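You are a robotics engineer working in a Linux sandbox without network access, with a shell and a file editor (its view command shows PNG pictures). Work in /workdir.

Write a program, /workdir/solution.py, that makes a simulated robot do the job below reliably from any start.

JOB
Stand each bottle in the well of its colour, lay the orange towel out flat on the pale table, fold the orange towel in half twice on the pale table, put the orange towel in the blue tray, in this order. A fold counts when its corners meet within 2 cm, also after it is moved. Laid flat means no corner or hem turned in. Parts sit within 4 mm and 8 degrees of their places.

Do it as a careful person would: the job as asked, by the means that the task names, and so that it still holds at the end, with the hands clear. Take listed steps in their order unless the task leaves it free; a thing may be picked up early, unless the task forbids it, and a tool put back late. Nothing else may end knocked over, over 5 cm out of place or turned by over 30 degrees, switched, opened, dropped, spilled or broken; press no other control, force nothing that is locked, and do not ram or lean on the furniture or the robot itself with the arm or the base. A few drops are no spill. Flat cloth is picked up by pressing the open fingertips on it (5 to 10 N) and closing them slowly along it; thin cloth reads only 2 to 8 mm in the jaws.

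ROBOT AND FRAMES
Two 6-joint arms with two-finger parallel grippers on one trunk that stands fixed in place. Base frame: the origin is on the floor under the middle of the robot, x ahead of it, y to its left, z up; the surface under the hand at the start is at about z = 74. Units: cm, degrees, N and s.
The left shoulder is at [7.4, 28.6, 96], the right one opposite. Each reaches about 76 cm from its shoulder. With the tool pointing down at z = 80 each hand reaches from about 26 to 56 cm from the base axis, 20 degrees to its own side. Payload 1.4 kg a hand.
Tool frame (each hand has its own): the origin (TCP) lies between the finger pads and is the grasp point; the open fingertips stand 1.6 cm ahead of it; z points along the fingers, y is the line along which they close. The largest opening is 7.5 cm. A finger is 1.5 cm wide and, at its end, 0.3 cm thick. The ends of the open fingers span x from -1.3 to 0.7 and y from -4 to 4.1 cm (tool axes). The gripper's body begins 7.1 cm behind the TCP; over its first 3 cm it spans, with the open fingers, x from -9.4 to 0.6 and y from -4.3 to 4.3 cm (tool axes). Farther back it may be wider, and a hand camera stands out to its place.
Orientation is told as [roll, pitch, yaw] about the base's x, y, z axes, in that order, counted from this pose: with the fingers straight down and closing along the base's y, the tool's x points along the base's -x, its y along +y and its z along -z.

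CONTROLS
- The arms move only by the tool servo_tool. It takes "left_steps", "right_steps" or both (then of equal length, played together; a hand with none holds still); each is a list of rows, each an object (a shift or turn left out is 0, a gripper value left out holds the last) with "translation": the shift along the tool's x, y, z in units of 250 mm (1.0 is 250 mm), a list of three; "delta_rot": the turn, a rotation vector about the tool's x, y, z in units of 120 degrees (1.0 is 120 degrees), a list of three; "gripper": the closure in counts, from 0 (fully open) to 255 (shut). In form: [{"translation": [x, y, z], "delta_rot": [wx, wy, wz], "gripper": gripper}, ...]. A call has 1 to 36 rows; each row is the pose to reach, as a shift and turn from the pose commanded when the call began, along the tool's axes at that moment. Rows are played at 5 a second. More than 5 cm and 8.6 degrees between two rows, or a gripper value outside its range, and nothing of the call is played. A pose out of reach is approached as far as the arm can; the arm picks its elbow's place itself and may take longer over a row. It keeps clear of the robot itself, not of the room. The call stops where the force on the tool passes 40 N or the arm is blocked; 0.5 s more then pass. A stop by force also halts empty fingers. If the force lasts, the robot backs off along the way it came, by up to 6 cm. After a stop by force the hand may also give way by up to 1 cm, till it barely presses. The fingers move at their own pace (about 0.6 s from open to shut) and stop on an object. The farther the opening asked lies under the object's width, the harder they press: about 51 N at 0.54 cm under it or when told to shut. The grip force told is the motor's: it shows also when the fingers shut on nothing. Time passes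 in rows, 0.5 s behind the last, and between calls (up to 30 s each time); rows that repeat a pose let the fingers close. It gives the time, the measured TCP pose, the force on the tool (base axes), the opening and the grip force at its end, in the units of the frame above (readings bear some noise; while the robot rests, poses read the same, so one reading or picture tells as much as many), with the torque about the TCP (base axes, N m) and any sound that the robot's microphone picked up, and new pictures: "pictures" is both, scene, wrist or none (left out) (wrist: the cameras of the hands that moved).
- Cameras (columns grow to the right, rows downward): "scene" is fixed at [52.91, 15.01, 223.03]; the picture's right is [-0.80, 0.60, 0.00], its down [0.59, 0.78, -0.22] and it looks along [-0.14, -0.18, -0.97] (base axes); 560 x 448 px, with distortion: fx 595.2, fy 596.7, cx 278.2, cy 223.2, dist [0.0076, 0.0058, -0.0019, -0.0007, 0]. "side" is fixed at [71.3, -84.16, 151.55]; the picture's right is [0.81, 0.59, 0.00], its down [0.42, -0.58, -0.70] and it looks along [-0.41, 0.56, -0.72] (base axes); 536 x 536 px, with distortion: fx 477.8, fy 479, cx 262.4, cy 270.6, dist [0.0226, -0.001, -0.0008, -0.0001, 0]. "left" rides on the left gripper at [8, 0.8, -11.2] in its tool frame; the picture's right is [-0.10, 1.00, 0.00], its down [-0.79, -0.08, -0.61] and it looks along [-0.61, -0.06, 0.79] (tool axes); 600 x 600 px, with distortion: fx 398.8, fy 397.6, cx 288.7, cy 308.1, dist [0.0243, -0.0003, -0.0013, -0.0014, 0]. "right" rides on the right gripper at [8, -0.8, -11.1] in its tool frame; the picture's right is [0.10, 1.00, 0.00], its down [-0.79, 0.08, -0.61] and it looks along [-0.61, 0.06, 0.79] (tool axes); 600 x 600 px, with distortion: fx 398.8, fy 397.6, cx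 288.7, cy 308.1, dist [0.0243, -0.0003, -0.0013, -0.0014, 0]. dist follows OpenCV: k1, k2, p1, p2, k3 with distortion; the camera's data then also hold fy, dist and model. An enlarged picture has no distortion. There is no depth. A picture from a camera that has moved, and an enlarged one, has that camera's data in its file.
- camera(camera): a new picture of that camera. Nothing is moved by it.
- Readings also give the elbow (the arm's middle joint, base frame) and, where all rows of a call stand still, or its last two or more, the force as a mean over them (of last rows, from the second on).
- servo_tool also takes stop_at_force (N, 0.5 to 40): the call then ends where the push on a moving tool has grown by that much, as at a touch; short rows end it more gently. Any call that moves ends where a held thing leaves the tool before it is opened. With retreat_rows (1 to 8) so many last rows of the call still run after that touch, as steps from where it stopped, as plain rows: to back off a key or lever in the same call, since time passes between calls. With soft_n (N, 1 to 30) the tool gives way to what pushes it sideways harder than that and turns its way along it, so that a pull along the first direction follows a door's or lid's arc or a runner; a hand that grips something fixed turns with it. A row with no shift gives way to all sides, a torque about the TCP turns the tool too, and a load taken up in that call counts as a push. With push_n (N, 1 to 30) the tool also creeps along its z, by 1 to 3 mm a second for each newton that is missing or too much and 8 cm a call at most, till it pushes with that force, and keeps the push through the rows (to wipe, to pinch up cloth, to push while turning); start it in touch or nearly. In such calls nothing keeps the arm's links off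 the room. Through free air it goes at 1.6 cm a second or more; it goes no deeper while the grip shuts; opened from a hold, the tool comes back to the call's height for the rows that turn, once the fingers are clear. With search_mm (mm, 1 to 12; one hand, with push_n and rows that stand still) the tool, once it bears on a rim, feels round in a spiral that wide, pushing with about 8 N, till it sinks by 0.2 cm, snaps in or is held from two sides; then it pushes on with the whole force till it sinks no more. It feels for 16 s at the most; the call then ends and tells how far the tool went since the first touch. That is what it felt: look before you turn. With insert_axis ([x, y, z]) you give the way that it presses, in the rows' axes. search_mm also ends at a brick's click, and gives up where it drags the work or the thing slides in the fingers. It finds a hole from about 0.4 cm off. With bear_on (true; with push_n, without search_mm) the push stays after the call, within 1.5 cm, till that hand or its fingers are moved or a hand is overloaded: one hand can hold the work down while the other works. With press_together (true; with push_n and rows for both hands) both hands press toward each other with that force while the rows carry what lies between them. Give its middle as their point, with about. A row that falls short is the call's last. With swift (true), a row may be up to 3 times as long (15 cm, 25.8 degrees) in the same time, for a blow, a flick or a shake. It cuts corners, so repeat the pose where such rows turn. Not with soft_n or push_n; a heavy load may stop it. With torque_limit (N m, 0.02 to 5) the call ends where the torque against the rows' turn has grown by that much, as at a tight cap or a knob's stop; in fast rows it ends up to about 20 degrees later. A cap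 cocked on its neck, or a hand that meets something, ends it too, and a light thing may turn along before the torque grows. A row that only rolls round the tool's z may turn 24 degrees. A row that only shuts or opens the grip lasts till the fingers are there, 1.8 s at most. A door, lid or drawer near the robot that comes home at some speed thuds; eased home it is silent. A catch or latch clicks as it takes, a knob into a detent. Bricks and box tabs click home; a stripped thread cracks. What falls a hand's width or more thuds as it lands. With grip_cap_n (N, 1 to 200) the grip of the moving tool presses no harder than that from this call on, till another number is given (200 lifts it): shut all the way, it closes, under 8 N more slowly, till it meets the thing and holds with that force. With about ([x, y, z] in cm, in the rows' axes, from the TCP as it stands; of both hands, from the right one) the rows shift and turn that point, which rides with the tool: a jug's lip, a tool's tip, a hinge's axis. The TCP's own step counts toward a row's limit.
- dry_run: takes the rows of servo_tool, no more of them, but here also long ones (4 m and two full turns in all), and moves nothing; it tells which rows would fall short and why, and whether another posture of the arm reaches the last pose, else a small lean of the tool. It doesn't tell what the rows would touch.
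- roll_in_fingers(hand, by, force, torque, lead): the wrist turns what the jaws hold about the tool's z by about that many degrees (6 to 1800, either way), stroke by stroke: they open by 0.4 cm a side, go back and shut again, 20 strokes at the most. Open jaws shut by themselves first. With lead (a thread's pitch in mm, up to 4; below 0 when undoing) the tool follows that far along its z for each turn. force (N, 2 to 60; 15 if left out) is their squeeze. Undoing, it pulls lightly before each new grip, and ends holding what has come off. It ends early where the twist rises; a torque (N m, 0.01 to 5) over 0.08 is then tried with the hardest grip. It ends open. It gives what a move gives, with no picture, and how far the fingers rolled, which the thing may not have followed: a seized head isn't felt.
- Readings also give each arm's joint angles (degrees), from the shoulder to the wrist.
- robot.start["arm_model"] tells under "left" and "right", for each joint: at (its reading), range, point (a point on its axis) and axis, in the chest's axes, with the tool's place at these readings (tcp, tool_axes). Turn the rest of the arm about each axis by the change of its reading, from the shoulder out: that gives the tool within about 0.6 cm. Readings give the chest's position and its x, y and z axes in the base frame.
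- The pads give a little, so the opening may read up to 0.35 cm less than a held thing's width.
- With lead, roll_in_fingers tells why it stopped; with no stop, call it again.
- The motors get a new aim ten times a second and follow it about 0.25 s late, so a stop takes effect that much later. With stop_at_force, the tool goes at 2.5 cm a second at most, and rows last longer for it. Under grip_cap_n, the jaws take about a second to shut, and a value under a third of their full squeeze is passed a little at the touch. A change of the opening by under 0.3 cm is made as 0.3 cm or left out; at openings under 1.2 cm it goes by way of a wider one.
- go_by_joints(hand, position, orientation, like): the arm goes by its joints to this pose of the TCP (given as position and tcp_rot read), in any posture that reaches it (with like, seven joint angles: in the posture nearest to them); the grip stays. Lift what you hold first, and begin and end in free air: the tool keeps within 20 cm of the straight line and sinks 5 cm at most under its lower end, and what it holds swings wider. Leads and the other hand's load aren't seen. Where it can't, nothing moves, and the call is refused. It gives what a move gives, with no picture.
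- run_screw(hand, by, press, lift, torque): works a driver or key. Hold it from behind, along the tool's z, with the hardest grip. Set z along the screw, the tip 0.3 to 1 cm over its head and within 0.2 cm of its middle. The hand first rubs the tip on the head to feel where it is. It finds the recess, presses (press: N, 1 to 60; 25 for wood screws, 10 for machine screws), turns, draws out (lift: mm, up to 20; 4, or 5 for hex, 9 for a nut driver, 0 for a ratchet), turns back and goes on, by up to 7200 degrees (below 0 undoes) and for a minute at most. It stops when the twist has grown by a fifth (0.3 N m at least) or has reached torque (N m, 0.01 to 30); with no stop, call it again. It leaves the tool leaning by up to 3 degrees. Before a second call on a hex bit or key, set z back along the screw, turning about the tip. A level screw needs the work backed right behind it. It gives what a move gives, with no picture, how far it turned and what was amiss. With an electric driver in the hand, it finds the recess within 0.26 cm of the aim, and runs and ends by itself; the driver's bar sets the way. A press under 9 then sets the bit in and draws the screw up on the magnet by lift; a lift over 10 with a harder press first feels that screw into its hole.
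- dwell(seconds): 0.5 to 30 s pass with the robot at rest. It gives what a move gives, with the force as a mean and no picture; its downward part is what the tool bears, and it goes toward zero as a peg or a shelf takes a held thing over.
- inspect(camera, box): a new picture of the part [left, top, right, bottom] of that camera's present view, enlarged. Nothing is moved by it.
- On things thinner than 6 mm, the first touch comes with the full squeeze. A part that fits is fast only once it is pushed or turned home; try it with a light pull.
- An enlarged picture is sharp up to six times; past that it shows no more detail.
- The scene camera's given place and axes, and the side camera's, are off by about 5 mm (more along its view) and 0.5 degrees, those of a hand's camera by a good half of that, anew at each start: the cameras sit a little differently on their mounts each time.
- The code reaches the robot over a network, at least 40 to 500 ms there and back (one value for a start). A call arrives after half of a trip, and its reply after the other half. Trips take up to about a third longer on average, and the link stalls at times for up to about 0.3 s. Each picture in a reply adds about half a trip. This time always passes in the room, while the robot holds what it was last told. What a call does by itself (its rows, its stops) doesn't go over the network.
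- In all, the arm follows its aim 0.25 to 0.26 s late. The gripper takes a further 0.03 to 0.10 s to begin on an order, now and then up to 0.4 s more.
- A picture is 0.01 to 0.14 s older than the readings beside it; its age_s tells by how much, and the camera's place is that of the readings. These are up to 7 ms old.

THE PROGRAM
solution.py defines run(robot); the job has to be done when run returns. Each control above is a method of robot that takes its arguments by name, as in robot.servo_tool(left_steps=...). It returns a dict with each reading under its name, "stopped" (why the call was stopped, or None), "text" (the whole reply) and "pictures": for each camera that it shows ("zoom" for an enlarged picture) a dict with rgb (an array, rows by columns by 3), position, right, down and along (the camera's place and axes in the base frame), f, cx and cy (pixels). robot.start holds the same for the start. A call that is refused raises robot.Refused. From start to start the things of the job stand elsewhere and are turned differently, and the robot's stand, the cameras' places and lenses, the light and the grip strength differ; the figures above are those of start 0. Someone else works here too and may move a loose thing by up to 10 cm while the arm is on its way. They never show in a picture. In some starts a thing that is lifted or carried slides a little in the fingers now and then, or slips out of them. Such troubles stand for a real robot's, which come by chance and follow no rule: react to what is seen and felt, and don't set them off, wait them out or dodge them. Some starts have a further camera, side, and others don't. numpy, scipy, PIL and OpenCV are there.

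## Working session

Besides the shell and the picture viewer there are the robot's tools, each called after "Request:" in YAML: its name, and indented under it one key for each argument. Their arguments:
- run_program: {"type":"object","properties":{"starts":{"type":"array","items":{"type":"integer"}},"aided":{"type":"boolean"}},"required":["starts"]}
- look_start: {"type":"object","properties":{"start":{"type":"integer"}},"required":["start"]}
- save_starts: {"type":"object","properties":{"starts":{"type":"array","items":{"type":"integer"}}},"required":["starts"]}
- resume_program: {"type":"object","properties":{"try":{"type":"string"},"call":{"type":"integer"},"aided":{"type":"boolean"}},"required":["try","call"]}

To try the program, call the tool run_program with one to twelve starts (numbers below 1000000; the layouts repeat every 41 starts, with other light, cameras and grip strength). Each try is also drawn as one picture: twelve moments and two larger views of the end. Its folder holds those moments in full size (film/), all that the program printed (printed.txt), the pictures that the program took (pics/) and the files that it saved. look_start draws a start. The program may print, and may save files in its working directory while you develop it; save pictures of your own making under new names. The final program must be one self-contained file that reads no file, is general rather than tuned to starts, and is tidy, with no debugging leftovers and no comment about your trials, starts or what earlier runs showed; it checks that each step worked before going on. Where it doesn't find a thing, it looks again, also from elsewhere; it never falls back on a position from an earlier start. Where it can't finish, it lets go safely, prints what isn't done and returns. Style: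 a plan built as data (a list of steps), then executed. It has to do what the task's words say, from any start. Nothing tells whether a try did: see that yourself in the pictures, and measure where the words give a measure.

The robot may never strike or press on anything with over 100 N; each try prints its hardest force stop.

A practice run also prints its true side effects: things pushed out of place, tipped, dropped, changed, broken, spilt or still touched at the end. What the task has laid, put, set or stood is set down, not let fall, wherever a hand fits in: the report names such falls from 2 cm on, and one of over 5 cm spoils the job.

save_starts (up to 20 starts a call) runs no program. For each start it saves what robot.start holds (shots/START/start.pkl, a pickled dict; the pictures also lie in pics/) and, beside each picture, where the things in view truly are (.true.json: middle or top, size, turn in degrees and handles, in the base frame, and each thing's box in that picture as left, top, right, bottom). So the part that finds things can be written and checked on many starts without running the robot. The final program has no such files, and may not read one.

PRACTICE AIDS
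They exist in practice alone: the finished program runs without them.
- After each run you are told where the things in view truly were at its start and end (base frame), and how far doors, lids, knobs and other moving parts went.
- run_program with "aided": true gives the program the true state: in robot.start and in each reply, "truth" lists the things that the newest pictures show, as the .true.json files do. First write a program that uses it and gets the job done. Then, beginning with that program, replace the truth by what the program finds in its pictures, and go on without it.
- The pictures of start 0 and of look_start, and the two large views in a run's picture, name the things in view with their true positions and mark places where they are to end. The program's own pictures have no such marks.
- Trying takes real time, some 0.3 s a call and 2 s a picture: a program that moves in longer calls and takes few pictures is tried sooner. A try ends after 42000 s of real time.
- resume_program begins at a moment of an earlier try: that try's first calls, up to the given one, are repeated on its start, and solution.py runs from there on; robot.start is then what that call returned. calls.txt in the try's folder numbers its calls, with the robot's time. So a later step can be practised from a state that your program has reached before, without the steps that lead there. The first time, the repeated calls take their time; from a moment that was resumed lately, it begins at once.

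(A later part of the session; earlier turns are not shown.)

```bash
cd /workdir; ls shots/0 shots/0/pics | head -20; cat > dev/bd3.py <<'EOF'
import sys,json
sys.path.insert(0,'/workdir/dev')
from bd2 import *
def make(w,sig,clip,power):
  def find(view, holder):
    grid = Grid.around(holder.pose.p, 38, 0.2)
    bare = morph(mask_from_above(view, wooden(view), grid, BOARD_Z), cv2.MORPH_ERODE, 3)
    pale = (np.log(view.rgb.mean(2) + 8) - w * tint(view)[..., 0]).astype(np.float32)
    slopes = bare * np.array(np.gradient(blurred(view.from_above(pale, grid, BOARD_Z), sig)))
    cells = np.round(BOARD_SIZE[:2] / grid.step).astype(int)
    offsets = grid.points(0) - at_height(holder.pose.p, 0)
    candidates = []
    for yaw in bearing(holder.pose.R[:, 0]) + np.arange(-36, 37, 1.5):
        R = turn("z", yaw)
        pixels = grid.pixel(holder.pose.p + offsets @ R.T)
        score = -9.0 * (norm(offsets) > 20)
        for k, window in enumerate([(cells[1], 1), (1, cells[0])]):
            across = sample(R[0, k] * slopes[0] + R[1, k] * slopes[1], pixels)
            edge = cv2.blur(np.clip(across, -clip, clip), window)
            score += sum(np.maximum(side * np.roll(edge, side * cells[k] // 2, k), 0) ** power for side in (1, -1))
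        middle = holder.pose.p + R @ offsets.reshape(-1, 3)[score.argmax()]
        candidates.append((score.max(), Pose(at_height(middle, TABLE_Z), R)))
    return max(candidates, key=itemgetter(0))[1]
  return find
V={'old':find_board,'a':make(5,1.5,0.06,0.5),'b':make(5,1.5,0.06,1),'c':make(8,2,0.06,0.5)}
for k in sys.argv[1:]:
    e=[]
    for run,n,v,h,T in D:
        b=V[k](v,h); C=placed(T,rectangle(26,19)); e.append(norm(placed(b,rectangle(26,19))[:,None]-C).min(1).max())
    e=np.array(e);print(k,'median',np.median(e).round(2),'90%',np.quantile(e,.8).round(2),[(d[0][-3:],d[1],round(x,1)) for d,x in zip(D,e) if x>1.3])
EOF
(python3 dev/bd3.py old a & python3 dev/bd3.py b c; wait)
```

```text
shots/0:
pics
start.pkl

shots/0/pics:
000_left.json
000_left.png
000_left.true.json
000_right.json
000_right.png
000_right.true.json
000_scene.json
000_scene.png
000_scene.true.json
000_side.json
000_side.png
000_side.true.json
b median 0.58 90% 1.04 [('t59', 33, np.float64(5.3)), ('104', 135, np.float64(17.8)), ('104', 231, np.float64(14.7)), ('102', 151, np.float64(21.7)), ('t87', 191, np.float64(13.2)), ('t85', 24, np.float64(7.1)), ('t85', 134, np.float64(1.7)), ('t84', 168, np.float64(1.6))]
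c median 0.72 90% 1.33 [('t97', 170, np.float64(12.3)), ('t96', 111, np.float64(1.3)), ('t59', 33, np.float64(5.1)), ('104', 135, np.float64(17.8)), ('104', 231, np.float64(14.7)), ('103', 24, np.float64(1.3)), ('103', 31, np.float64(1.3)), ('103', 38, np.float64(1.3)), ('102', 151, np.float64(2.2)), ('t87', 191, np.float64(5.2)), ('t85', 24, np.float64(7.1)), ('t84', 24, np.float64(1.8)), ('t84', 168, np.float64(1.8))]
old median 0.87 90% 1.45 [('t97', 170, np.float64(11.8)), ('t96', 24, np.float64(1.3)), ('t82', 89, np.float64(1.7)), ('t59', 33, np.float64(5.1)), ('104', 135, np.float64(12.1)), ('104', 231, np.float64(14.9)), ('101', 24, np.float64(2.0)), ('101', 108, np.float64(1.3)), ('t92', 24, np.float64(1.4)), ('t92', 163, np.float64(1.5)), ('t88', 156, np.float64(1.4)), ('t87', 24, np.float64(5.1)), ('t87', 191, np.float64(5.0)), ('t85', 24, np.float64(2.1)), ('t85', 134, np.float64(14.9)), ('t85', 323, np.float64(12.4))]
a median 0.53 90% 1.04 [('t59', 33, np.float64(5.1)), ('104', 135, np.float64(17.8)), ('104', 231, np.float64(14.7)), ('102', 151, np.float64(1.8)), ('t87', 191, np.float64(5.2)), ('t85', 24, np.float64(7.1)), ('t84', 168, np.float64(1.6))]
```

```bash
cd /workdir; cat > dev/bd4.py <<'EOF'
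import sys,json
sys.path.insert(0,'/workdir/dev')
sys.argv=sys.argv[:1]+[]
from bd3 import *
import os
part=int(os.environ['P'])
res=[];ims=[]
for d in sorted(glob.glob('/workdir/shots/*'))[part::2]:
    S=pickle.load(open(d+'/start.pkl','rb'));tr=json.load(open(d+'/pics/000_scene.true.json'))
    tr={t['name']:t for t in (tr if isinstance(tr,list) else tr.get('things',tr.get('truth')))}
    if 'small project board' not in tr or 'white bottle holder' not in tr: continue
    v=View.of(S['pictures']['scene'])
    # balance from the table's colour
    px=v.pixel(Grid((30,-30),(60,0),1).points().reshape(-1,3)); 
    v.balance=np.ones(3)
    t,hh=tr['small project board'],tr['white bottle holder']
    T=frame(at_height(np.array(t['centre']),74),t['yaw']);h=Holder(frame(at_height(np.array(hh['centre']),77.7),hh['yaw']),{})
    c=np.median(sample(v.rgb.astype(np.float32),v.pixel(placed(T,rectangle(30,23)[:,None]*np.linspace(.3,1.3,20)[:,None]).reshape(-1,3))),0)
    v.balance=c.mean()*np.array([1.25,1,0.7])/c
    e=[norm(placed(V[k](v,h),rectangle(26,19))[:,None]-placed(T,rectangle(26,19))).min(1).max() for k in ('old','a')]
    vis=sample(wooden(v),v.pixel(placed(T,np.vstack(np.linspace(rectangle(24,17),np.roll(rectangle(24,17),1,0),10))))).mean()
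    res.append((d.split('/')[-1],round(e[0],1),round(e[1],1),round(vis,2),local(h.pose,T.p)[:2].round()))
for r in res:
    if max(r[1:3])>2.5: print(*r)
print(len(res),np.abs([r[4] for r in res]).max(0))
EOF
(P=0 python3 dev/bd4.py & P=1 python3 dev/bd4.py; wait) 2>&1 | tail -40
```

```text
1 14.4 14.6 0.65 [3. 4.]
111 23.4 23.4 0.03 [-12.  -4.]
127 19.7 1.2 0.74 [-0. -5.]
18 21.8 21.8 0.78 [-5.  3.]
20 10.8 1.9 0.51 [-9. -9.]
59 13.3 9.2 0.35 [-5.  3.]
7 21.7 2.3 0.72 [13. -1.]
91 15.8 0.6 0.66 [ 0. -5.]
97 2.6 2.4 0.83 [-12.   1.]
35 [13.  9.]
126 3.4 9.3 0.77 [ 7. -7.]
5 17.0 17.0 0.63 [5. 9.]
83 2.5 3.0 0.85 [3. 4.]
85 16.9 13.9 0.87 [ 7. -7.]
35 [13.  9.]
```

```bash
cd /workdir; cat > /tmp/q.py <<'EOF'
import sys,json
sys.path.insert(0,'/workdir/dev')
from bd3 import *
from common import montage
ims=[];N=['1','18','5','85','126']
for d in N:
    d='/workdir/shots/'+d
    S=pickle.load(open(d+'/start.pkl','rb'));tr=json.load(open(d+'/pics/000_scene.true.json'))
    tr={t['name']:t for t in (tr if isinstance(tr,list) else tr.get('things',tr.get('truth')))}
    v=View.of(S['pictures']['scene'])
    t,hh=tr['small project board'],tr['white bottle holder']
    T=frame(at_height(np.array(t['centre']),74),t['yaw']);h=Holder(frame(at_height(np.array(hh['centre']),77.7),hh['yaw']),{})
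    c=np.median(sample(v.rgb.astype(np.float32),v.pixel(placed(T,rectangle(30,23)[:,None]*np.linspace(.3,1.3,20)[:,None]).reshape(-1,3))),0)
    v.balance=c.mean()*np.array([1.25,1,0.7])/c
    b=V['a'](v,h);g=Grid.around(h.pose.p,32,0.15);im=np.ascontiguousarray(v.from_above(v.rgb,g,74.9));print(d,t['yaw'],hh['yaw'])
    for p in g.pixel(placed(b,rectangle(26,19))): cv2.circle(im,tuple(int(x) for x in p),4,(255,0,255),-1)
    ims.append(im)
for run,n,v,h,T in D:
    if (run[-2:],n) in (('85',24),):
        b=V['a'](v,h);g=Grid.around(h.pose.p,32,0.15);im=np.ascontiguousarray(v.from_above(v.rgb,g,74.9))
        for p in g.pixel(placed(b,rectangle(26,19))): cv2.circle(im,tuple(int(x) for x in p),4,(255,0,255),-1)
        ims.append(im)
montage(ims,3,'/workdir/viz/a.jpg',N+['85run'],430)
EOF
python3 /tmp/q.py
```

```text
/workdir/shots/1 -95.0 99.0
/workdir/shots/18 -88.0 87.0
/workdir/shots/5 -89.0 84.0
/workdir/shots/85 -98.0 -78.0
/workdir/shots/126 -98.0 -78.0
```

View /workdir/viz/a.jpg

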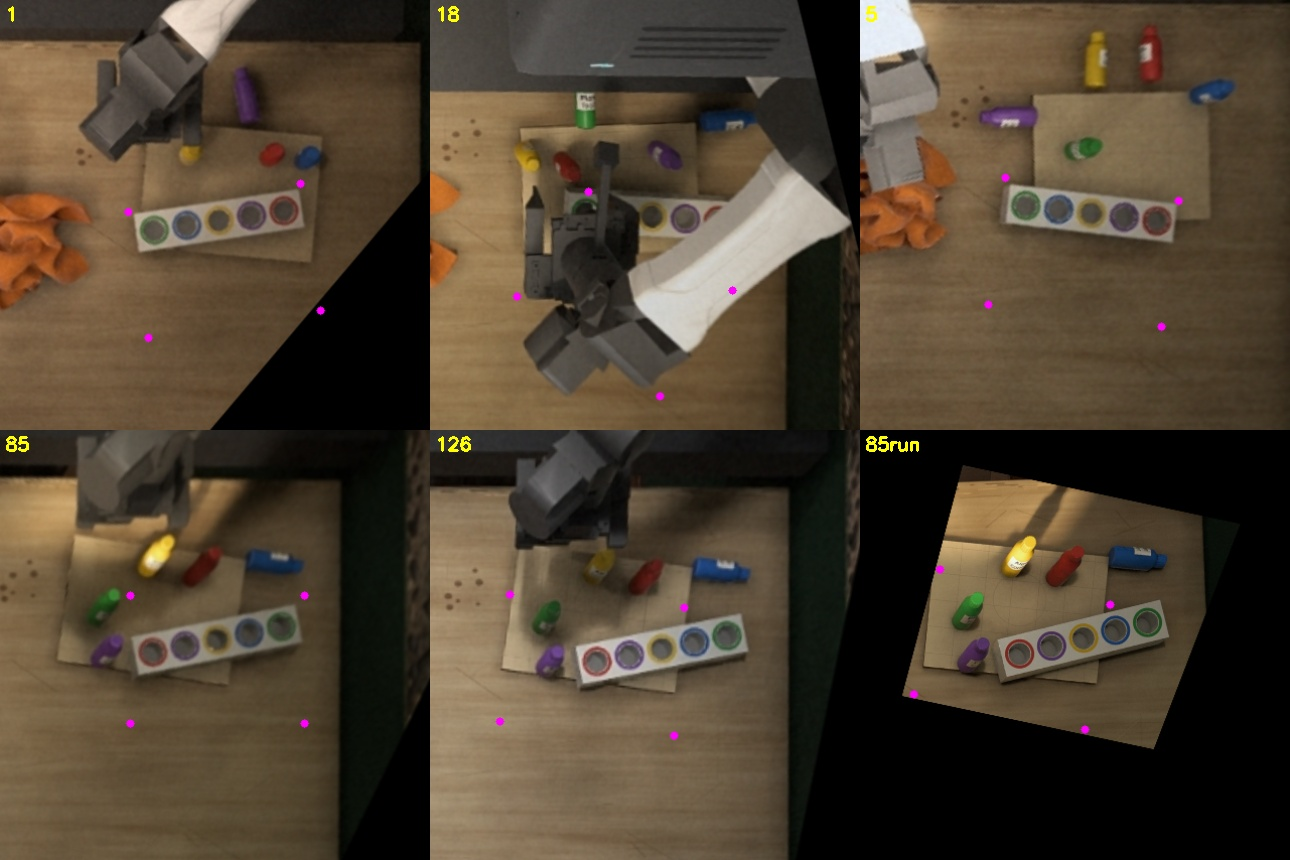

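```bash
cd /workdir; python3 - <<'EOF'
s=open('dev/bd3.py').read()
s=s.replace("V={'old'","""def make2(w,sig,clip,er,gap):
  def find(view, holder):
    grid = Grid.around(holder.pose.p, 38, 0.2)
    bare = mask_from_above(view, wooden(view), grid, BOARD_Z)
    bare &= np.any(abs(local(holder.pose, grid.points(0)))[..., :2] > HOLDER_SIZE[:2] / 2 + 1, axis=-1)
    pale = (np.log(view.rgb.mean(2) + 8) - w * tint(view)[..., 0]).astype(np.float32)
    pale = np.where(morph(bare, cv2.MORPH_ERODE, er), blurred(view.from_above(pale, grid, BOARD_Z), sig), np.nan).astype(np.float32)
    cells = np.round(BOARD_SIZE[:2] / grid.step).astype(int)
    offsets = grid.points(0) - at_height(holder.pose.p, 0)
    candidates = []
    for yaw in bearing(holder.pose.R[:, 0]) + np.arange(-36, 37, 1.5):
        R = turn("z", yaw)
        turned = sample(pale, grid.pixel(holder.pose.p + offsets @ R.T))
        score = -9.0 * (norm(offsets) > 20)
        for k, window in enumerate([(cells[1], 1), (1, cells[0])]):
            rise = sum(np.nan_to_num(np.roll(turned, -g, k) - np.roll(turned, g, k)).clip(-clip, clip) for g in gap)
            edge = cv2.blur(rise, window)
            score += sum(np.sqrt(np.maximum(side * np.roll(edge, side * cells[k] // 2, k), 0)) for side in (1, -1))
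        middle = holder.pose.p + R @ offsets.reshape(-1, 3)[score.argmax()]
        candidates.append((score.max(), Pose(at_height(middle, TABLE_Z), R)))
    return max(candidates, key=itemgetter(0))[1]
  return find
V={'d':make2(5,1,0.4,2,(3,)),'e':make2(5,1,0.4,2,(2,5)),'f':make2(8,1,0.5,1,(2,5)),'old'""")
open('dev/bd3.py','w').write(s)
EOF
sed -i "s/for k in ('old','a')/for k in ('d','e')/" dev/bd4.py
(python3 dev/bd3.py d e f & (P=0 python3 dev/bd4.py ; P=1 python3 dev/bd4.py); wait) 2>&1 | sed 's/np.float64//g'
```

```text
0 2.2 2.7 0.82 [ 0. -5.]
107 11.0 11.3 0.83 [-0. -5.]
14 6.3 5.9 0.75 [ 0. -5.]
17 0.3 15.7 0.89 [-0. -5.]
26 1.5 10.6 0.9 [-0. -5.]
3 6.8 7.2 0.68 [ 7. -7.]
83 3.0 3.0 0.85 [3. 4.]
89 2.7 2.7 0.8 [13. -1.]
96 4.8 5.3 0.74 [ 0. -5.]
98 10.6 4.5 0.68 [ 0. -5.]
35 [13.  9.]
1 25.4 6.3 0.65 [3. 4.]
108 5.1 4.6 0.77 [-0. -5.]
111 23.4 23.4 0.03 [-12.  -4.]
127 1.1 16.4 0.74 [-0. -5.]
18 21.4 19.0 0.78 [-5.  3.]
59 9.9 9.3 0.35 [-5.  3.]
82 11.2 11.3 0.87 [ 0. -5.]
93 16.7 16.6 0.61 [ 0. -5.]
97 2.4 2.6 0.83 [-12.   1.]
35 [13.  9.]
d median 0.87 90% 1.3 [('t99', 24, (1.5)), ('t99', 136, (1.5)), ('t99', 152, (1.5)), ('t96', 24, (6.4)), ('t96', 111, (1.4)), ('t59', 33, (4.7)), ('104', 135, (12.7)), ('104', 231, (10.9)), ('t93', 112, (1.3)), ('t87', 191, (4.8)), ('t85', 134, (2.0)), ('t85', 323, (1.4))]
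e median 0.62 90% 1.12 [('t96', 24, (6.0)), ('t59', 33, (4.5)), ('t85', 134, (1.4)), ('t85', 323, (1.4)), ('t84', 24, (1.3)), ('t84', 64, (1.3)), ('t84', 168, (1.3))]
f median 0.56 90% 0.92 [('t59', 33, (4.5)), ('t85', 134, (1.4)), ('t85', 323, (1.7)), ('t84', 168, (1.3))]
```

```bash
cd /workdir; grep -n "balance" src/p3_calibrate.py; grep -n "def white_balance" -A14 src/p*.py; sed -i "s/for k in ('d','e')/for k in ('f','g')/" dev/bd4.py; sed -i "s/V={'d'/V={'g':make2(12,1,0.6,1,(2,3)),'d'/" dev/bd3.py; (python3 dev/bd3.py g & (P=0 python3 dev/bd4.py ; P=1 python3 dev/bd4.py); wait) 2>&1 | sed 's/np.float64//g'
```

```text
114:    rig.balance["scene"] = WOOD / np.mean(colours, axis=0)
147:        rig.balance[hand] = WOOD / np.median(colours[hand], axis=0)
g median 0.63 90% 1.0 [('t59', 33, (4.4))]
107 14.2 14.3 0.83 [-0. -5.]
14 5.7 1.9 0.75 [ 0. -5.]
26 1.4 12.5 0.9 [-0. -5.]
3 6.6 6.6 0.68 [ 7. -7.]
89 2.6 2.6 0.8 [13. -1.]
96 5.0 5.3 0.74 [ 0. -5.]
98 4.8 10.0 0.68 [ 0. -5.]
35 [13.  9.]
1 1.4 23.0 0.65 [3. 4.]
108 4.3 4.4 0.77 [-0. -5.]
111 23.4 23.4 0.03 [-12.  -4.]
18 21.2 21.6 0.78 [-5.  3.]
59 9.2 9.1 0.35 [-5.  3.]
93 17.1 0.3 0.61 [ 0. -5.]
97 2.4 2.6 0.83 [-12.   1.]
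35 [13.  9.]
```

```bash
cd /workdir; sed -n 106,115p src/p3_calibrate.py; python3 - <<'EOF'
s=open('dev/bd4.py').read()
s=s.replace("v.balance=c.mean()*np.array([1.25,1,0.7])/c","P=Grid((55,-50),(75,40),1).points().reshape(-1,3);P=P[v.shows(P)];v.balance=WOOD/np.median(sample(v.rgb.astype(np.float32),v.pixel(P)),0)")
s=s.replace("for k in ('f','g')","for k in ('old','a','f','g')").replace("round(e[0],1),round(e[1],1),","np.round(e,1),").replace("max(r[1:3])","max(r[1])").replace("r[4]","r[3]")
open('dev/bd4.py','w').write(s)
EOF
(P=0 python3 dev/bd4.py & P=1 python3 dev/bd4.py; wait) 2>&1 | sed 's/np.float64//g'
```

```text
def chart_table(rig):
    """The grain of the table as the scene camera sees it."""
    tiles = [wood_grain(rig.look_around(np.array([x, y, TABLE_Z]), 24))
             for x, y in itertools.product((38, 66), (-15, 22))]
    colours = [colour for _, _, colour in tiles if colour is not None]
    if not colours:
        raise Trouble("the table is not in the picture")
    rig.balance["scene"] = WOOD / np.mean(colours, axis=0)
    cover = np.maximum(sum(bare.astype(int) for _, bare, _ in tiles), 1)
126 [3.4 9.3 2.  2. ] 0.77 [ 7. -7.]
14 [2.  2.  5.8 1.9] 0.78 [ 0. -5.]
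26 [ 1.3  1.8 11.4  4.7] 0.7 [-0. -5.]
3 [1.5 1.5 6.6 1.6] 0.64 [ 7. -7.]
83 [2.5 3.  2.5 2.5] 0.85 [3. 4.]
89 [2.5 2.4 2.7 2.6] 0.7 [13. -1.]
96 [1.1 1.1 5.3 5.5] 0.74 [ 0. -5.]
98 [2.3 1.9 4.7 9.7] 0.68 [ 0. -5.]
35 [13.  9.]
18 [2.8 0.9 1.1 0.9] 0.55 [-5.  3.]
59 [13.3  9.6 10.   9.9] 0.32 [-5.  3.]
93 [0.4 0.6 5.9 0.3] 0.57 [ 0. -5.]
97 [2.6 2.4 2.6 2.6] 0.82 [-12.   1.]
35 [13.  9.]
```

```bash
cd /workdir; python3 - <<'EOF'
s=open('dev/bd3.py').read()
s=s.replace("def make(w,sig,clip,power):","def make(w,sig,clip,power,er=0):")
s=s.replace("    cells = np.round(BOARD_SIZE[:2] / grid.step).astype(int)\n","    if er: slopes = [blurred(morph(mask_from_above(view, wooden(view), grid, BOARD_Z), cv2.MORPH_ERODE, er) * slope, sig) for slope in np.gradient(view.from_above(pale, grid, BOARD_Z))]\n    cells = np.round(BOARD_SIZE[:2] / grid.step).astype(int)\n",1)
s=s.replace("V={'g'","V={'h':make(5,1.5,0.06,0.5,3),'i':make(7,1.2,0.1,0.5,2),'j':make(7,1.2,0.1,0.7,3),'g'")
open('dev/bd3.py','w').write(s)
EOF
sed -i "s/for k in ('old','a','f','g')/for k in ('h','i','j')/" dev/bd4.py; (python3 dev/bd3.py h i j & (P=0 python3 dev/bd4.py ; P=1 python3 dev/bd4.py); wait) 2>&1 | sed 's/np.float64//g'
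```

```text
89 [2.5 2.6 2.5] 0.7 [13. -1.]
35 [13.  9.]
h median 0.51 90% 0.99 [('t59', 33, (4.7)), ('104', 135, (12.7)), ('104', 231, (11.1)), ('t87', 191, (5.0))]
i median 0.42 90% 1.06 [('t59', 33, (4.9)), ('104', 135, (8.7)), ('104', 231, (11.1)), ('t87', 191, (5.2))]
j median 0.44 90% 1.06 [('t59', 33, (4.7)), ('104', 135, (8.7)), ('104', 231, (11.1)), ('t87', 191, (5.2))]
97 [2.6 2.6 2.6] 0.82 [-12.   1.]
35 [13.  9.]
```

```bash
cd /workdir; python3 - <<'EOF'
import sys
sys.path.insert(0,'/workdir/dev')
from ed import *
fn('p4_see','find_board','''def find_board(view, holder):
    """The pose of the board along which the holder lies, from where the wood turns paler and less red."""
    grid = Grid.around(holder.pose.p, 38, 0.2)
    bare = morph(mask_from_above(view, wooden(view), grid, BOARD_Z), cv2.MORPH_ERODE, 2)
    pale = (np.log(view.rgb.mean(2) + 8) - 7 * tint(view)[..., 0]).astype(np.float32)
    slopes = [blurred(bare * slope, 1.2) for slope in np.gradient(view.from_above(pale, grid, BOARD_Z))]
    cells = np.round(BOARD_SIZE[:2] / grid.step).astype(int)
    offsets = grid.points(0) - at_height(holder.pose.p, 0)
    candidates = []
    for yaw in bearing(holder.pose.R[:, 0]) + np.arange(-36, 37, 1.5):
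        R = turn("z", yaw)
        pixels = grid.pixel(holder.pose.p + offsets @ R.T)
        score = -9.0 * (norm(offsets) > 20)
        for k, window in enumerate([(cells[1], 1), (1, cells[0])]):
            across = sample(R[0, k] * slopes[0] + R[1, k] * slopes[1], pixels)
            rise = cv2.blur(np.clip(across, -0.1, 0.1), window)
            score += sum(np.sqrt(np.maximum(side * np.roll(rise, side * cells[k] // 2, k), 0)) for side in (1, -1))
        middle = holder.pose.p + R @ offsets.reshape(-1, 3)[score.argmax()]
        candidates.append((score.max(), Pose(at_height(middle, TABLE_Z), R)))
    return max(candidates, key=itemgetter(0))[1]
''')
sub('p5_bottles','''    room.board, room.bottles = find_board(view, room.holder), {}
''','''    room.board, room.bottles = find_board(rig.look_around(room.holder.pose.p, 28), room.holder), {}
    dbg("board", room.board.p, bearing(room.board.R[:, 0]))  #dbg
''')
EOF
echo "CAP = 1400" > src/all.py; cat src/all.py; python3 dev/build.py final; python3 dev/lint.py; python3 dev/build.py all; sed -i "s/^V={/V={'new':find_board,/" dev/bd3.py; python3 dev/bd3.py new | sed 's/np.float64//g'; python3 dev/hf2.py 090_start98 | head -2; cp -r src src_bak091b
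```

```text
CAP = 1400
2757 lines
undefined set()
2900 lines
new median 0.42 90% 1.06 [('t59', 33, (4.9)), ('104', 135, (8.7)), ('104', 231, (11.1)), ('t87', 191, (5.2))]
old 5 fail 0 mean [-0.01  0.03  0.01] sd [0.08 0.12 0.02] max [0.14 0.23 0.04]
a 5 fail 0 mean [-0.01  0.03  0.01] sd [0.08 0.12 0.02] max [0.14 0.23 0.04]
```

Request:
run_program:
  starts: [105,106,107,108,109,110,111,123,124,125,126,127]
  aided: true

```text
start 105: the program ran to its end; ended at 1615 s after 761 calls; force stops 0; side effects: tb red on the floor; picture: runs/091_start105/film.png
truly, at the start (base frame, cm): white bottle holder middle [44.9, 12.0, 76.3], turned 101.0 degrees; green treatment bottle middle [24.0, 18.5, 75.4], turned 84.0 degrees; blue treatment bottle middle [34.3, 27.2, 78.9], turned 164.0 degrees; yellow treatment bottle middle [28.8, 11.3, 78.9], turned 88.0 degrees; purple treatment bottle middle [35.2, 13.5, 78.9], turned 137.0 degrees; red treatment bottle middle [23.3, 26.6, 75.4], turned -91.0 degrees; orange towel middle [47.0, -17.9, 76.4], its own corners [[56.3, -18.4, 74.3], [50.3, -8.3, 74.3], [41.7, -5.5, 76.6], [36.8, -27.6, 74.4]], 27% lying open; pale table top [55.0, -34.3, 74.0], turned 90.0 degrees; towel tray top [37.5, -57.2, 74.4], turned -109.0 degrees; small project board middle [37.8, 14.7, 74.4], turned -94.0 degrees; blue tray middle [37.5, -57.2, 75.7], turned -109.0 degrees
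truly, at the end (base frame, cm): white bottle holder middle [44.9, 12.0, 76.3], turned 101.0 degrees; green treatment bottle middle [46.8, 2.5, 79.4], turned 132.0 degrees; blue treatment bottle middle [45.8, 7.2, 79.4], turned -34.0 degrees; yellow treatment bottle middle [45.0, 12.0, 79.4], turned 99.0 degrees; purple treatment bottle middle [44.0, 16.7, 79.4], turned 147.0 degrees; red treatment bottle middle [2.2, 38.6, 1.5], turned -154.0 degrees; orange towel middle [46.7, -17.8, 76.0], its own corners [[56.3, -18.4, 74.3], [50.1, -8.2, 74.3], [41.5, -5.2, 74.3], [36.3, -28.2, 74.4]], 30% lying open; pale table top [55.0, -34.3, 74.0], turned 90.0 degrees; towel tray top [37.5, -57.2, 74.4], turned -109.0 degrees; small project board middle [37.8, 14.7, 74.4], turned -94.0 degrees
stand each bottle in its well: stopped in row 3 (left hand): the held thing left the tool; the commanded pose is now the measured one
stand each bottle in its well: stopped in row 4 (left hand): the held thing left the tool; the commanded pose is now the measured one
stand each bottle in its well: stopped in row 18 (left hand): the held thing left the tool; the commanded pose is now the measured one
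stand each bottle in its well: stopped in row 4 (right hand): the held thing left the tool; the commanded pose is now the measured one
stand each bottle in its well: the red bottle is not in sight
stand each bottle in its well: the red bottle is not in sight
stand each bottle in its well: the red bottle is not in sight
stand each bottle in its well: the red bottle is not in sight
stand each bottle in its well: the red bottle is not in sight
stand each bottle in its well: the red bottle is not in sight
stand each bottle in its well: the red bottle is not in sight
stand each bottle in its well: the red bottle is not in sight
stand each bottle in its well: the red bottle is not in sight
stand each bottle in its well: the red bottle is not in sight
stand each bottle in its well: the red bottle is not in sight
stand each bottle in its well: the red bottle is not in sight
stand each bottle in its well: the red bottle is not in sight
stand each bottle in its well: the red bottle is not in sight
stand each bottle in its well: the red bottle is not in sight
stand each bottle in its well: the red bottle is not in sight
stand each bottle in its well: the red bottle is not in sight
stand each bottle in its well: the red bottle is not in sight
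stand each bottle in its well: the red bottle is not in sight
capped

start 106: the program ran to its end; ended at 846 s after 394 calls; force stops 0; side effects: none; picture: runs/091_start106/film.png
truly, at the start (base frame, cm): white bottle holder middle [45.7, 13.1, 76.3], turned 102.0 degrees; green treatment bottle middle [46.9, 30.3, 78.9], turned 97.0 degrees; blue treatment bottle middle [24.8, 24.9, 75.4], turned 87.0 degrees; yellow treatment bottle middle [35.4, 34.4, 78.9], turned -10.0 degrees; purple treatment bottle middle [34.8, 29.0, 78.9], turned -81.0 degrees; red treatment bottle middle [30.2, 18.9, 78.9], turned 81.0 degrees; orange towel middle [47.3, -17.3, 76.4], its own corners [[56.1, -16.3, 74.3], [48.5, -6.7, 74.3], [46.3, -6.0, 76.0], [36.9, -27.5, 74.4]], 25% lying open; pale table top [55.0, -29.2, 74.0], turned 90.0 degrees; towel tray top [44.3, -46.4, 74.4], turned -89.0 degrees; small project board middle [38.8, 22.9, 74.4], turned -93.0 degrees; blue tray middle [44.3, -46.4, 75.7], turned -89.0 degrees
truly, at the end (base frame, cm): white bottle holder middle [45.7, 13.1, 76.3], turned 102.0 degrees; green treatment bottle middle [47.7, 3.6, 79.4], turned 60.0 degrees; blue treatment bottle middle [46.5, 8.1, 79.4], turned -34.0 degrees; yellow treatment bottle middle [45.8, 13.2, 79.4], turned -45.0 degrees; purple treatment bottle middle [44.6, 17.7, 79.4], turned -105.0 degrees; red treatment bottle middle [43.8, 22.4, 79.4], turned 105.0 degrees; orange towel middle [43.2, -44.2, 75.7], its own corners [[57.0, -37.5, 75.2], [29.0, -38.8, 76.7], [28.7, -39.7, 74.7], [57.5, -37.8, 74.7]], 28% lying open; pale table top [55.0, -29.2, 74.0], turned 90.0 degrees; towel tray top [43.5, -46.1, 74.4], turned -91.0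 degrees; small project board middle [38.8, 22.9, 74.4], turned -93.0 degrees; blue tray middle [43.5, -46.1, 75.7], turned -91.0 degrees
lay the towel out flat: the towel's corners are out of reach
The job is done.

start 107: the program ran to its end; ended at 785 s after 413 calls; force stops 0; side effects: none; picture: runs/091_start107/film.png
truly, at the start (base frame, cm): white bottle holder middle [39.8, 26.2, 76.3], turned -88.0 degrees; green treatment bottle middle [30.5, 34.9, 78.9], turned -8.0 degrees; blue treatment bottle middle [21.0, 14.1, 75.4], turned -83.0 degrees; yellow treatment bottle middle [32.0, 15.0, 78.9], turned -72.0 degrees; purple treatment bottle middle [20.4, 27.3, 75.4], turned 93.0 degrees; red treatment bottle middle [30.1, 25.8, 78.9], turned 69.0 degrees; orange towel middle [33.2, -14.8, 76.2], its own corners [[42.5, -13.6, 74.3], [34.8, -4.2, 74.3], [26.6, -3.5, 77.4], [23.4, -24.1, 74.5]], 30% lying open; pale table top [50.0, -24.3, 74.0], turned 90.0 degrees; towel tray top [40.6, -44.9, 74.4], turned -103.0 degrees; small project board middle [34.9, 26.1, 74.4], turned -88.0 degrees; blue tray middle [40.6, -44.9, 75.7], turned -103.0 degrees
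truly, at the end (base frame, cm): white bottle holder middle [39.8, 26.2, 76.3], turned -88.0 degrees; green treatment bottle middle [39.6, 35.9, 79.4], turned -6.0 degrees; blue treatment bottle middle [39.7, 30.9, 79.4], turned 107.0 degrees; yellow treatment bottle middle [39.8, 26.2, 79.4], turned -56.0 degrees; purple treatment bottle middle [39.9, 21.5, 79.4], turned -59.0 degrees; red treatment bottle middle [40.0, 16.7, 79.4], turned 55.0 degrees; orange towel middle [40.2, -41.7, 75.5], its own corners [[27.4, -32.5, 74.7], [55.4, -39.6, 75.1], [55.8, -40.0, 75.5], [27.9, -32.5, 75.6]], 29% lying open; pale table top [50.0, -24.3, 74.0], turned 90.0 degrees; towel tray top [39.9, -44.1, 74.4], turned -105.0 degrees; small project board middle [34.9, 26.1, 74.4], turned -88.0 degrees; blue tray middle [39.9, -44.1, 75.7], turned -105.0 degrees
The job is done.

start 108: the program ran to its end; ended at 932 s after 459 calls; force stops 0; side effects: none; picture: runs/091_start108/film.png
truly, at the start (base frame, cm): white bottle holder middle [38.1, 20.2, 76.3], turned -87.0 degrees; green treatment bottle middle [19.2, 27.8, 75.4], turned -87.0 degrees; blue treatment bottle middle [27.1, 30.1, 78.9], turned -87.0 degrees; yellow treatment bottle middle [31.0, 19.7, 78.9], turned -12.0 degrees; purple treatment bottle middle [29.5, 13.8, 78.9], turned 177.0 degrees; red treatment bottle middle [27.2, 8.6, 78.9], turned 5.0 degrees; orange towel middle [36.3, -28.0, 76.7], its own corners [[45.1, -30.3, 74.3], [40.6, -19.2, 74.3], [34.9, -14.8, 74.3], [25.7, -39.2, 74.7]], 28% lying open; pale table top [50.0, -34.3, 74.0], turned 90.0 degrees; towel tray top [33.5, -46.3, 74.4], turned -109.0 degrees; small project board middle [33.1, 20.0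, 74.4], turned -87.0 degrees; blue tray middle [33.5, -46.3, 75.7], turned -109.0 degrees
truly, at the end (base frame, cm): white bottle holder middle [38.1, 20.2, 76.3], turned -87.0 degrees; green treatment bottle middle [37.8, 29.6, 79.4], turned 18.0 degrees; blue treatment bottle middle [38.0, 25.0, 79.4], turned -99.0 degrees; yellow treatment bottle middle [38.1, 20.1, 79.4], turned 21.0 degrees; purple treatment bottle middle [38.4, 15.5, 79.4], turned -165.0 degrees; red treatment bottle middle [38.6, 10.6, 79.4], turned 8.0 degrees; orange towel middle [33.2, -44.1, 75.6], its own corners [[20.6, -34.5, 74.7], [48.7, -42.6, 74.7], [48.4, -42.6, 75.3], [20.9, -34.5, 75.6]], 28% lying open; pale table top [50.0, -34.3, 74.0], turned 90.0 degrees; towel tray top [32.4, -46.1, 74.4], turned -109.0 degrees; blue tray middle [32.4, -46.1, 75.7], turned -109.0 degrees; small project board middle [33.1, 20.0, 74.4], turned -87.0 degrees
lay the towel out flat: the left hand missed the hanging towel's end
The job is done.

start 109: the program ran to its end; ended at 675 s after 406 calls; force stops 1, the hardest at 47 N; side effects: none; picture: runs/091_start109/film.png
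truly, at the start (base frame, cm): white bottle holder middle [44.4, 26.0, 76.3], turned -80.0 degrees; green treatment bottle middle [29.1, 31.2, 78.9], turned 153.0 degrees; blue treatment bottle middle [33.4, 50.6, 75.4], turned 0.0 degrees; yellow treatment bottle middle [31.9, 25.5, 78.9], turned 109.0 degrees; purple treatment bottle middle [23.8, 46.1, 75.4], turned 82.0 degrees; red treatment bottle middle [36.5, 35.4, 78.9], turned -89.0 degrees; orange towel middle [41.8, -8.2, 76.1], its own corners [[51.3, -9.9, 74.3], [45.9, 0.8, 74.3], [40.3, 4.2, 76.9], [29.7, -17.6, 74.4]], 29% lying open; pale table top [55.0, -19.2, 74.0], turned 90.0 degrees; towel tray top [37.2, -36.5, 74.4], turned -114.0 degrees; small project board middle [37.5, 32.0, 74.4], turned -90.0 degrees; blue tray middle [37.2, -36.5, 75.7], turned -114.0 degrees
truly, at the end (base frame, cm): white bottle holder middle [44.4, 26.0, 76.3], turned -80.0 degrees; green treatment bottle middle [42.7, 35.4, 79.4], turned 163.0 degrees; blue treatment bottle middle [43.7, 30.7, 79.4], turned 18.0 degrees; yellow treatment bottle middle [44.2, 26.2, 79.4], turned 104.0 degrees; purple treatment bottle middle [45.2, 21.2, 79.4], turned -35.0 degrees; red treatment bottle middle [46.0, 16.4, 79.4], turned -64.0 degrees; orange towel middle [37.9, -33.5, 75.7], its own corners [[53.3, -35.4, 75.2], [26.7, -23.5, 75.3], [26.9, -23.0, 74.7], [53.2, -35.0, 74.7]], 27% lying open; pale table top [55.0, -19.2, 74.0], turned 90.0 degrees; towel tray top [36.7, -35.8, 74.4], turned -115.0 degrees; blue tray middle [36.7, -35.8, 75.7], turned -115.0 degrees; small project board middle [37.5, 32.0, 74.4], turned -90.0 degrees; folded teal t-shirt middle [37.9, -81.9, 76.9], turned -89.0 degrees; folded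 teal t-shirt middle [39.6, -81.4, 74.9], turned -91.0 degrees
stand each bottle in its well: stopped in row 4 (left hand): the held thing left the tool; the commanded pose is now the measured one
stand each bottle in its well: stopped in row 3 (left hand): the force on the tool passed its limit at 47 N (the readings are from after the stop); the commanded pose is now the measured one
The job is done.

start 110: the program ran to its end; ended at 582 s after 333 calls; force stops 0; side effects: none; picture: runs/091_start110/film.png
truly, at the start (base frame, cm): white bottle holder middle [45.5, 28.4, 76.3], turned -103.0 degrees; green treatment bottle middle [37.0, 8.6, 75.4], turned 179.0 degrees; blue treatment bottle middle [35.2, 26.3, 78.9], turned 70.0 degrees; yellow treatment bottle middle [24.1, 16.4, 75.5], turned 87.0 degrees; purple treatment bottle middle [23.9, 28.3, 75.4], turned 91.0 degrees; red treatment bottle middle [36.8, 17.4, 78.9], turned 18.0 degrees; orange towel middle [45.8, -17.1, 76.2], its own corners [[54.7, -17.6, 74.3], [48.7, -6.8, 74.3], [40.3, -5.8, 78.7], [35.6, -28.4, 74.3]], 29% lying open; pale table top [55.0, -29.2, 74.0], turned 90.0 degrees; towel tray top [35.6, -43.0, 74.4], turned -82.0 degrees; blue tray middle [35.6, -43.0, 75.7], turned -82.0 degrees; small project board middle [37.8, 25.6, 74.4], turned -91.0 degrees
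truly, at the end (base frame, cm): white bottle holder middle [45.5, 28.4, 76.3], turned -103.0 degrees; green treatment bottle middle [47.7, 37.7, 79.4], turned 2.0 degrees; blue treatment bottle middle [46.6, 33.1, 79.4], turned 88.0 degrees; yellow treatment bottle middle [45.3, 28.3, 79.4], turned -134.0 degrees; purple treatment bottle middle [44.5, 23.6, 79.4], turned -103.0 degrees; red treatment bottle middle [43.3, 19.0, 79.4], turned 21.0 degrees; orange towel middle [35.9, -39.3, 75.6], its own corners [[20.7, -38.2, 74.7], [49.0, -32.3, 74.7], [49.6, -31.9, 75.2], [21.1, -36.4, 75.7]], 27% lying open; pale table top [55.0, -29.2, 74.0], turned 90.0 degrees; towel tray top [35.8, -42.5, 74.4], turned -82.0 degrees; blue tray middle [35.8, -42.5, 75.7], turned -82.0 degrees; small project board middle [37.8, 25.6, 74.4], turned -91.0 degrees
stand each bottle in its well: the yellow bottle is not where it was
The job is done.

start 111: the program ran to its end; ended at 629 s after 323 calls; force stops 0; side effects: none; picture: runs/091_start111/film.png
truly, at the start (base frame, cm): white bottle holder middle [39.5, 19.3, 76.3], turned -97.0 degrees; green treatment bottle middle [33.9, 37.0, 78.9], turned 67.0 degrees; blue treatment bottle middle [32.0, 42.4, 78.9], turned -90.0 degrees; yellow treatment bottle middle [23.2, 22.7, 75.4], turned -89.0 degrees; purple treatment bottle middle [36.6, 44.2, 78.9], turned -72.0 degrees; red treatment bottle middle [52.7, 34.8, 75.5], turned 86.0 degrees; orange towel middle [41.2, -3.8, 76.1], its own corners [[50.6, -5.4, 74.3], [44.8, 4.8, 74.3], [39.5, 6.7, 78.4], [28.2, -11.7, 74.5]], 30% lying open; pale table top [55.0, -19.2, 74.0], turned 90.0 degrees; towel tray top [37.3, -38.7, 74.4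], turned -84.0 degrees; small project board middle [37.5, 32.0, 74.4], turned -90.0 degrees; blue tray middle [37.3, -38.7, 75.7], turned -84.0 degrees
truly, at the end (base frame, cm): white bottle holder middle [39.5, 19.3, 76.3], turned -97.0 degrees; green treatment bottle middle [40.8, 28.9, 79.4], turned 57.0 degrees; blue treatment bottle middle [40.3, 23.9, 79.4], turned -114.0 degrees; yellow treatment bottle middle [39.5, 19.5, 79.4], turned 53.0 degrees; purple treatment bottle middle [38.9, 14.7, 79.4], turned -112.0 degrees; red treatment bottle middle [38.3, 9.6, 79.4], turned 53.0 degrees; orange towel middle [36.6, -35.6, 75.7], its own corners [[50.4, -28.9, 75.3], [21.7, -32.2, 75.4], [21.6, -32.3, 74.7], [50.6, -28.8, 74.7]], 27% lying open; pale table top [55.0, -19.2, 74.0], turned 90.0 degrees; towel tray top [36.7, -38.4, 74.4], turned -86.0 degrees; blue tray middle [36.7, -38.4, 75.7], turned -86.0 degrees; small project board middle [37.5, 32.0, 74.4], turned -90.0 degrees; folded teal t-shirt middle [37.9, -81.9, 76.9], turned -89.0 degrees; folded teal t-shirt middle [39.6, -81.4, 74.9], turned -91.0 degrees
The job is done.

start 123: the program ran to its end; ended at 772 s after 405 calls; force stops 0; side effects: none; picture: runs/091_start123/film.png
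truly, at the start (base frame, cm): white bottle holder middle [39.1, 22.4, 76.3], turned -88.0 degrees; green treatment bottle middle [20.4, 13.5, 75.4], turned 95.0 degrees; blue treatment bottle middle [32.5, 32.6, 78.9], turned 27.0 degrees; yellow treatment bottle middle [28.9, 11.7, 78.9], turned -88.0 degrees; purple treatment bottle middle [28.6, 22.1, 78.9], turned -88.0 degrees; red treatment bottle middle [20.2, 16.4, 75.4], turned -82.0 degrees; orange towel middle [33.4, -22.4, 76.4], its own corners [[42.5, -24.1, 74.3], [39.5, -13.2, 74.3], [32.8, -9.0, 74.3], [20.2, -30.2, 74.5]], 28% lying open; pale table top [50.0, -29.2, 74.0], turned 90.0 degrees; towel tray top [32.7, -45.9, 74.4], turned -67.0 degrees; blue tray middle [32.7, -45.9, 75.7], turned -67.0 degrees; small project board middle [34.1, 22.2, 74.4], turned -88.0 degrees
truly, at the end (base frame, cm): white bottle holder middle [39.1, 22.4, 76.3], turned -88.0 degrees; green treatment bottle middle [38.7, 31.8, 79.4], turned -120.0 degrees; blue treatment bottle middle [39.0, 27.0, 79.4], turned 72.0 degrees; yellow treatment bottle middle [39.2, 22.2, 79.4], turned -58.0 degrees; purple treatment bottle middle [39.4, 17.5, 79.4], turned -88.0 degrees; red treatment bottle middle [39.5, 12.7, 79.4], turned -73.0 degrees; orange towel middle [31.7, -43.2, 75.5], its own corners [[16.5, -42.8, 75.2], [43.9, -33.1, 75.4], [42.5, -32.8, 74.9], [16.2, -44.0, 75.0]], 29% lying open; pale table top [50.0, -29.2, 74.0], turned 90.0 degrees; towel tray top [32.3, -45.7, 74.4], turned -70.0 degrees; blue tray middle [32.3, -45.7, 75.7], turned -70.0 degrees; small project board middle [34.1, 22.2, 74.4], turned -88.0 degrees
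lay the towel out flat: the towel's corners are out of reach
The job is done.

start 124: the program ran to its end; ended at 637 s after 330 calls; force stops 0; side effects: none; picture: runs/091_start124/film.png
truly, at the start (base frame, cm): white bottle holder middle [42.2, 18.8, 76.3], turned 99.0 degrees; green treatment bottle middle [22.5, 14.3, 75.4], turned -95.0 degrees; blue treatment bottle middle [33.1, 31.7, 78.9], turned -95.0 degrees; yellow treatment bottle middle [32.4, 14.6, 78.9], turned 77.0 degrees; purple treatment bottle middle [23.4, 23.0, 75.4], turned -79.0 degrees; red treatment bottle middle [32.6, 26.5, 78.9], turned -95.0 degrees; orange towel middle [45.4, -12.2, 76.6], its own corners [[54.3, -11.2, 74.3], [49.4, -0.2, 74.3], [42.5, 0.2, 75.2], [36.4, -21.6, 74.3]], 23% lying open; pale table top [55.0, -29.2, 74.0], turned 90.0 degrees; towel tray top [41.8, -51.8, 74.4], turned -81.0 degrees; small project board middle [37.7, 20.8, 74.4], turned -95.0 degrees; blue tray middle [41.8, -51.8, 75.7], turned -81.0 degrees
truly, at the end (base frame, cm): white bottle holder middle [42.2, 18.9, 76.3], turned 99.0 degrees; green treatment bottle middle [43.8, 9.3, 79.4], turned 39.0 degrees; blue treatment bottle middle [43.1, 14.1, 79.4], turned -147.0 degrees; yellow treatment bottle middle [42.2, 18.7, 79.4], turned 100.0 degrees; purple treatment bottle middle [41.7, 23.5, 79.4], turned -171.0 degrees; red treatment bottle middle [40.7, 28.3, 79.4], turned -86.0 degrees; orange towel middle [40.3, -49.0, 75.6], its own corners [[54.4, -42.4, 75.3], [25.4, -45.8, 75.4], [25.4, -45.4, 74.7], [54.3, -42.0, 74.7]], 27% lying open; pale table top [55.0, -29.2, 74.0], turned 90.0 degrees; towel tray top [40.6, -51.6, 74.4], turned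 -83.0 degrees; blue tray middle [40.6, -51.6, 75.7], turned -83.0 degrees; small project board middle [37.7, 20.9, 74.4], turned -95.0 degrees
stand each bottle in its well: stopped in row 5 (left hand): the held thing left the tool; the commanded pose is now the measured one
stand each bottle in its well: stopped in row 4 (left hand): the held thing left the tool; the commanded pose is now the measured one
The job is done.

start 125: the program ran to its end; ended at 1236 s after 529 calls; force stops 0; side effects: none; picture: runs/091_start125/film.png
truly, at the start (base frame, cm): white bottle holder middle [46.1, 17.3, 76.3], turned -96.0 degrees; green treatment bottle middle [37.7, 18.7, 78.9], turned -87.0 degrees; blue treatment bottle middle [24.8, 32.8, 75.4], turned -86.0 degrees; yellow treatment bottle middle [38.3, 9.1, 78.9], turned 84.0 degrees; purple treatment bottle middle [25.3, 23.3, 75.4], turned -92.0 degrees; red treatment bottle middle [44.6, 33.3, 78.9], turned -111.0 degrees; orange towel middle [39.8, -19.7, 76.1], its own corners [[49.2, -21.7, 74.3], [44.4, -11.1, 74.3], [38.6, -7.0, 76.5], [25.6, -27.2, 74.5]], 30% lying open; pale table top [55.0, -29.2, 74.0], turned 90.0 degrees; towel tray top [39.4, -49.1, 74.4], turned -108.0 degrees; small project board middle [39.7, 21.2, 74.4], turned -86.0 degrees; blue tray middle [39.4, -49.1, 75.7], turned -108.0 degrees
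truly, at the end (base frame, cm): white bottle holder middle [46.1, 17.3, 76.3], turned -96.0 degrees; green treatment bottle middle [47.2, 26.8, 79.4], turned -65.0 degrees; blue treatment bottle middle [46.5, 22.0, 79.4], turned 159.0 degrees; yellow treatment bottle middle [46.0, 17.5, 79.4], turned 107.0 degrees; purple treatment bottle middle [45.7, 12.3, 79.4], turned -5.0 degrees; red treatment bottle middle [45.4, 7.8, 79.4], turned -135.0 degrees; orange towel middle [40.0, -46.7, 75.5], its own corners [[55.2, -45.7, 75.3], [27.6, -38.0, 76.1], [27.3, -38.3, 74.7], [55.5, -45.4, 74.7]], 28% lying open; pale table top [55.0, -29.2, 74.0], turned 90.0 degrees; towel tray top [38.4, -48.6, 74.4], turned -109.0 degrees; blue tray middle [38.4, -48.6, 75.7], turned -109.0 degrees; small project board middle [39.7, 21.2, 74.4], turned -86.0 degrees
stand each bottle in its well: the left hand missed the purple bottle
lay the towel out flat: the towel's corners are out of reach
The job is done.

start 126: the program ran to its end; ended at 480 s after 285 calls; force stops 0; side effects: none; picture: runs/091_start126/film.png
truly, at the start (base frame, cm): white bottle holder middle [40.6, 24.0, 76.3], turned -78.0 degrees; green treatment bottle middle [36.4, 7.2, 78.9], turned 128.0 degrees; blue treatment bottle middle [28.3, 33.6, 75.4], turned -8.0 degrees; yellow treatment bottle middle [28.9, 14.8, 78.9], turned 100.0 degrees; purple treatment bottle middle [42.7, 7.7, 78.9], turned 132.0 degrees; red treatment bottle middle [30.5, 21.4, 78.9], turned -98.0 degrees; orange towel middle [38.9, -24.3, 76.2], its own corners [[48.3, -25.7, 74.3], [42.6, -15.4, 74.3], [36.8, -11.0, 74.3], [25.9, -32.5, 74.5]], 29% lying open; pale table top [55.0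, -34.3, 74.0], turned 90.0 degrees; towel tray top [47.6, -54.4, 74.4], turned -116.0 degrees; small project board middle [35.2, 15.5, 74.4], turned -98.0 degrees; blue tray middle [47.6, -54.4, 75.7], turned -116.0 degrees
truly, at the end (base frame, cm): white bottle holder middle [40.7, 24.0, 76.3], turned -78.0 degrees; green treatment bottle middle [38.7, 33.5, 79.4], turned 172.0 degrees; blue treatment bottle middle [39.5, 28.9, 79.4], turned 57.0 degrees; yellow treatment bottle middle [40.6, 24.0, 79.4], turned 129.0 degrees; purple treatment bottle middle [41.6, 19.2, 79.4], turned -109.0 degrees; red treatment bottle middle [42.5, 14.5, 79.4], turned -99.0 degrees; orange towel middle [47.8, -51.3, 75.6], its own corners [[62.6, -53.3, 75.3], [36.9, -40.3, 75.8], [36.9, -40.3, 74.7], [62.8, -53.1, 74.7]], 27% lying open; pale table top [55.0, -34.3, 74.0], turned 90.0 degrees; towel tray top [46.7, -53.7, 74.4], turned -117.0 degrees; small project board middle [35.2, 15.5, 74.4], turned -98.0 degrees; blue tray middle [46.7, -53.7, 75.7], turned -117.0 degrees
stand each bottle in its well: stopped in row 4 (left hand): the held thing left the tool; the commanded pose is now the measured one
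The job is done.

start 127: the program ran to its end; ended at 812 s after 415 calls; force stops 0; side effects: none; picture: runs/091_start127/film.png
truly, at the start (base frame, cm): white bottle holder middle [44.4, 22.1, 76.3], turned -88.0 degrees; green treatment bottle middle [30.7, 33.8, 78.9], turned -176.0 degrees; blue treatment bottle middle [37.3, 33.7, 78.9], turned 178.0 degrees; yellow treatment bottle middle [25.8, 12.1, 75.4], turned -90.0 degrees; purple treatment bottle middle [25.0, 21.0, 75.4], turned -89.0 degrees; red treatment bottle middle [38.7, 18.8, 78.9], turned 2.0 degrees; orange towel middle [48.8, -18.5, 76.2], its own corners [[57.8, -18.0, 74.3], [49.9, -8.6, 74.3], [44.1, -5.4, 75.5], [37.6, -28.9, 74.5]], 30% lying open; pale table top [55.0, -29.2, 74.0], turned 90.0 degrees; towel tray top [39.5, -53.4, 74.4], turned -112.0 degrees; small project board middle [39.4, 22.0, 74.4], turned -88.0 degrees
truly, at the end (base frame, cm): white bottle holder middle [44.4, 22.1, 76.3], turned -88.0 degrees; green treatment bottle middle [44.2, 31.7, 79.4], turned -176.0 degrees; blue treatment bottle middle [44.1, 27.0, 79.4], turned 164.0 degrees; yellow treatment bottle middle [44.3, 22.2, 79.4], turned -31.0 degrees; purple treatment bottle middle [44.5, 17.1, 79.4], turned 17.0 degrees; red treatment bottle middle [44.6, 12.4, 79.4], turned 16.0 degrees; orange towel middle [39.9, -50.4, 75.6], its own corners [[55.2, -51.7, 75.3], [28.6, -40.2, 75.3], [28.6, -40.0, 74.7], [55.6, -51.2, 74.7]], 27% lying open; pale table top [55.0, -29.2, 74.0], turned 90.0 degrees; towel tray top [38.8, -52.9, 74.4], turned -114.0 degrees; blue tray middle [38.8, -52.9, 75.7], turned -114.0 degrees; small project board middle [39.4, 22.0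, 74.4], turned -88.0 degrees
lay the towel out flat: no tip of the towel is in reach
lay the towel out flat: no tip of the towel is in reach
The job is done.
```

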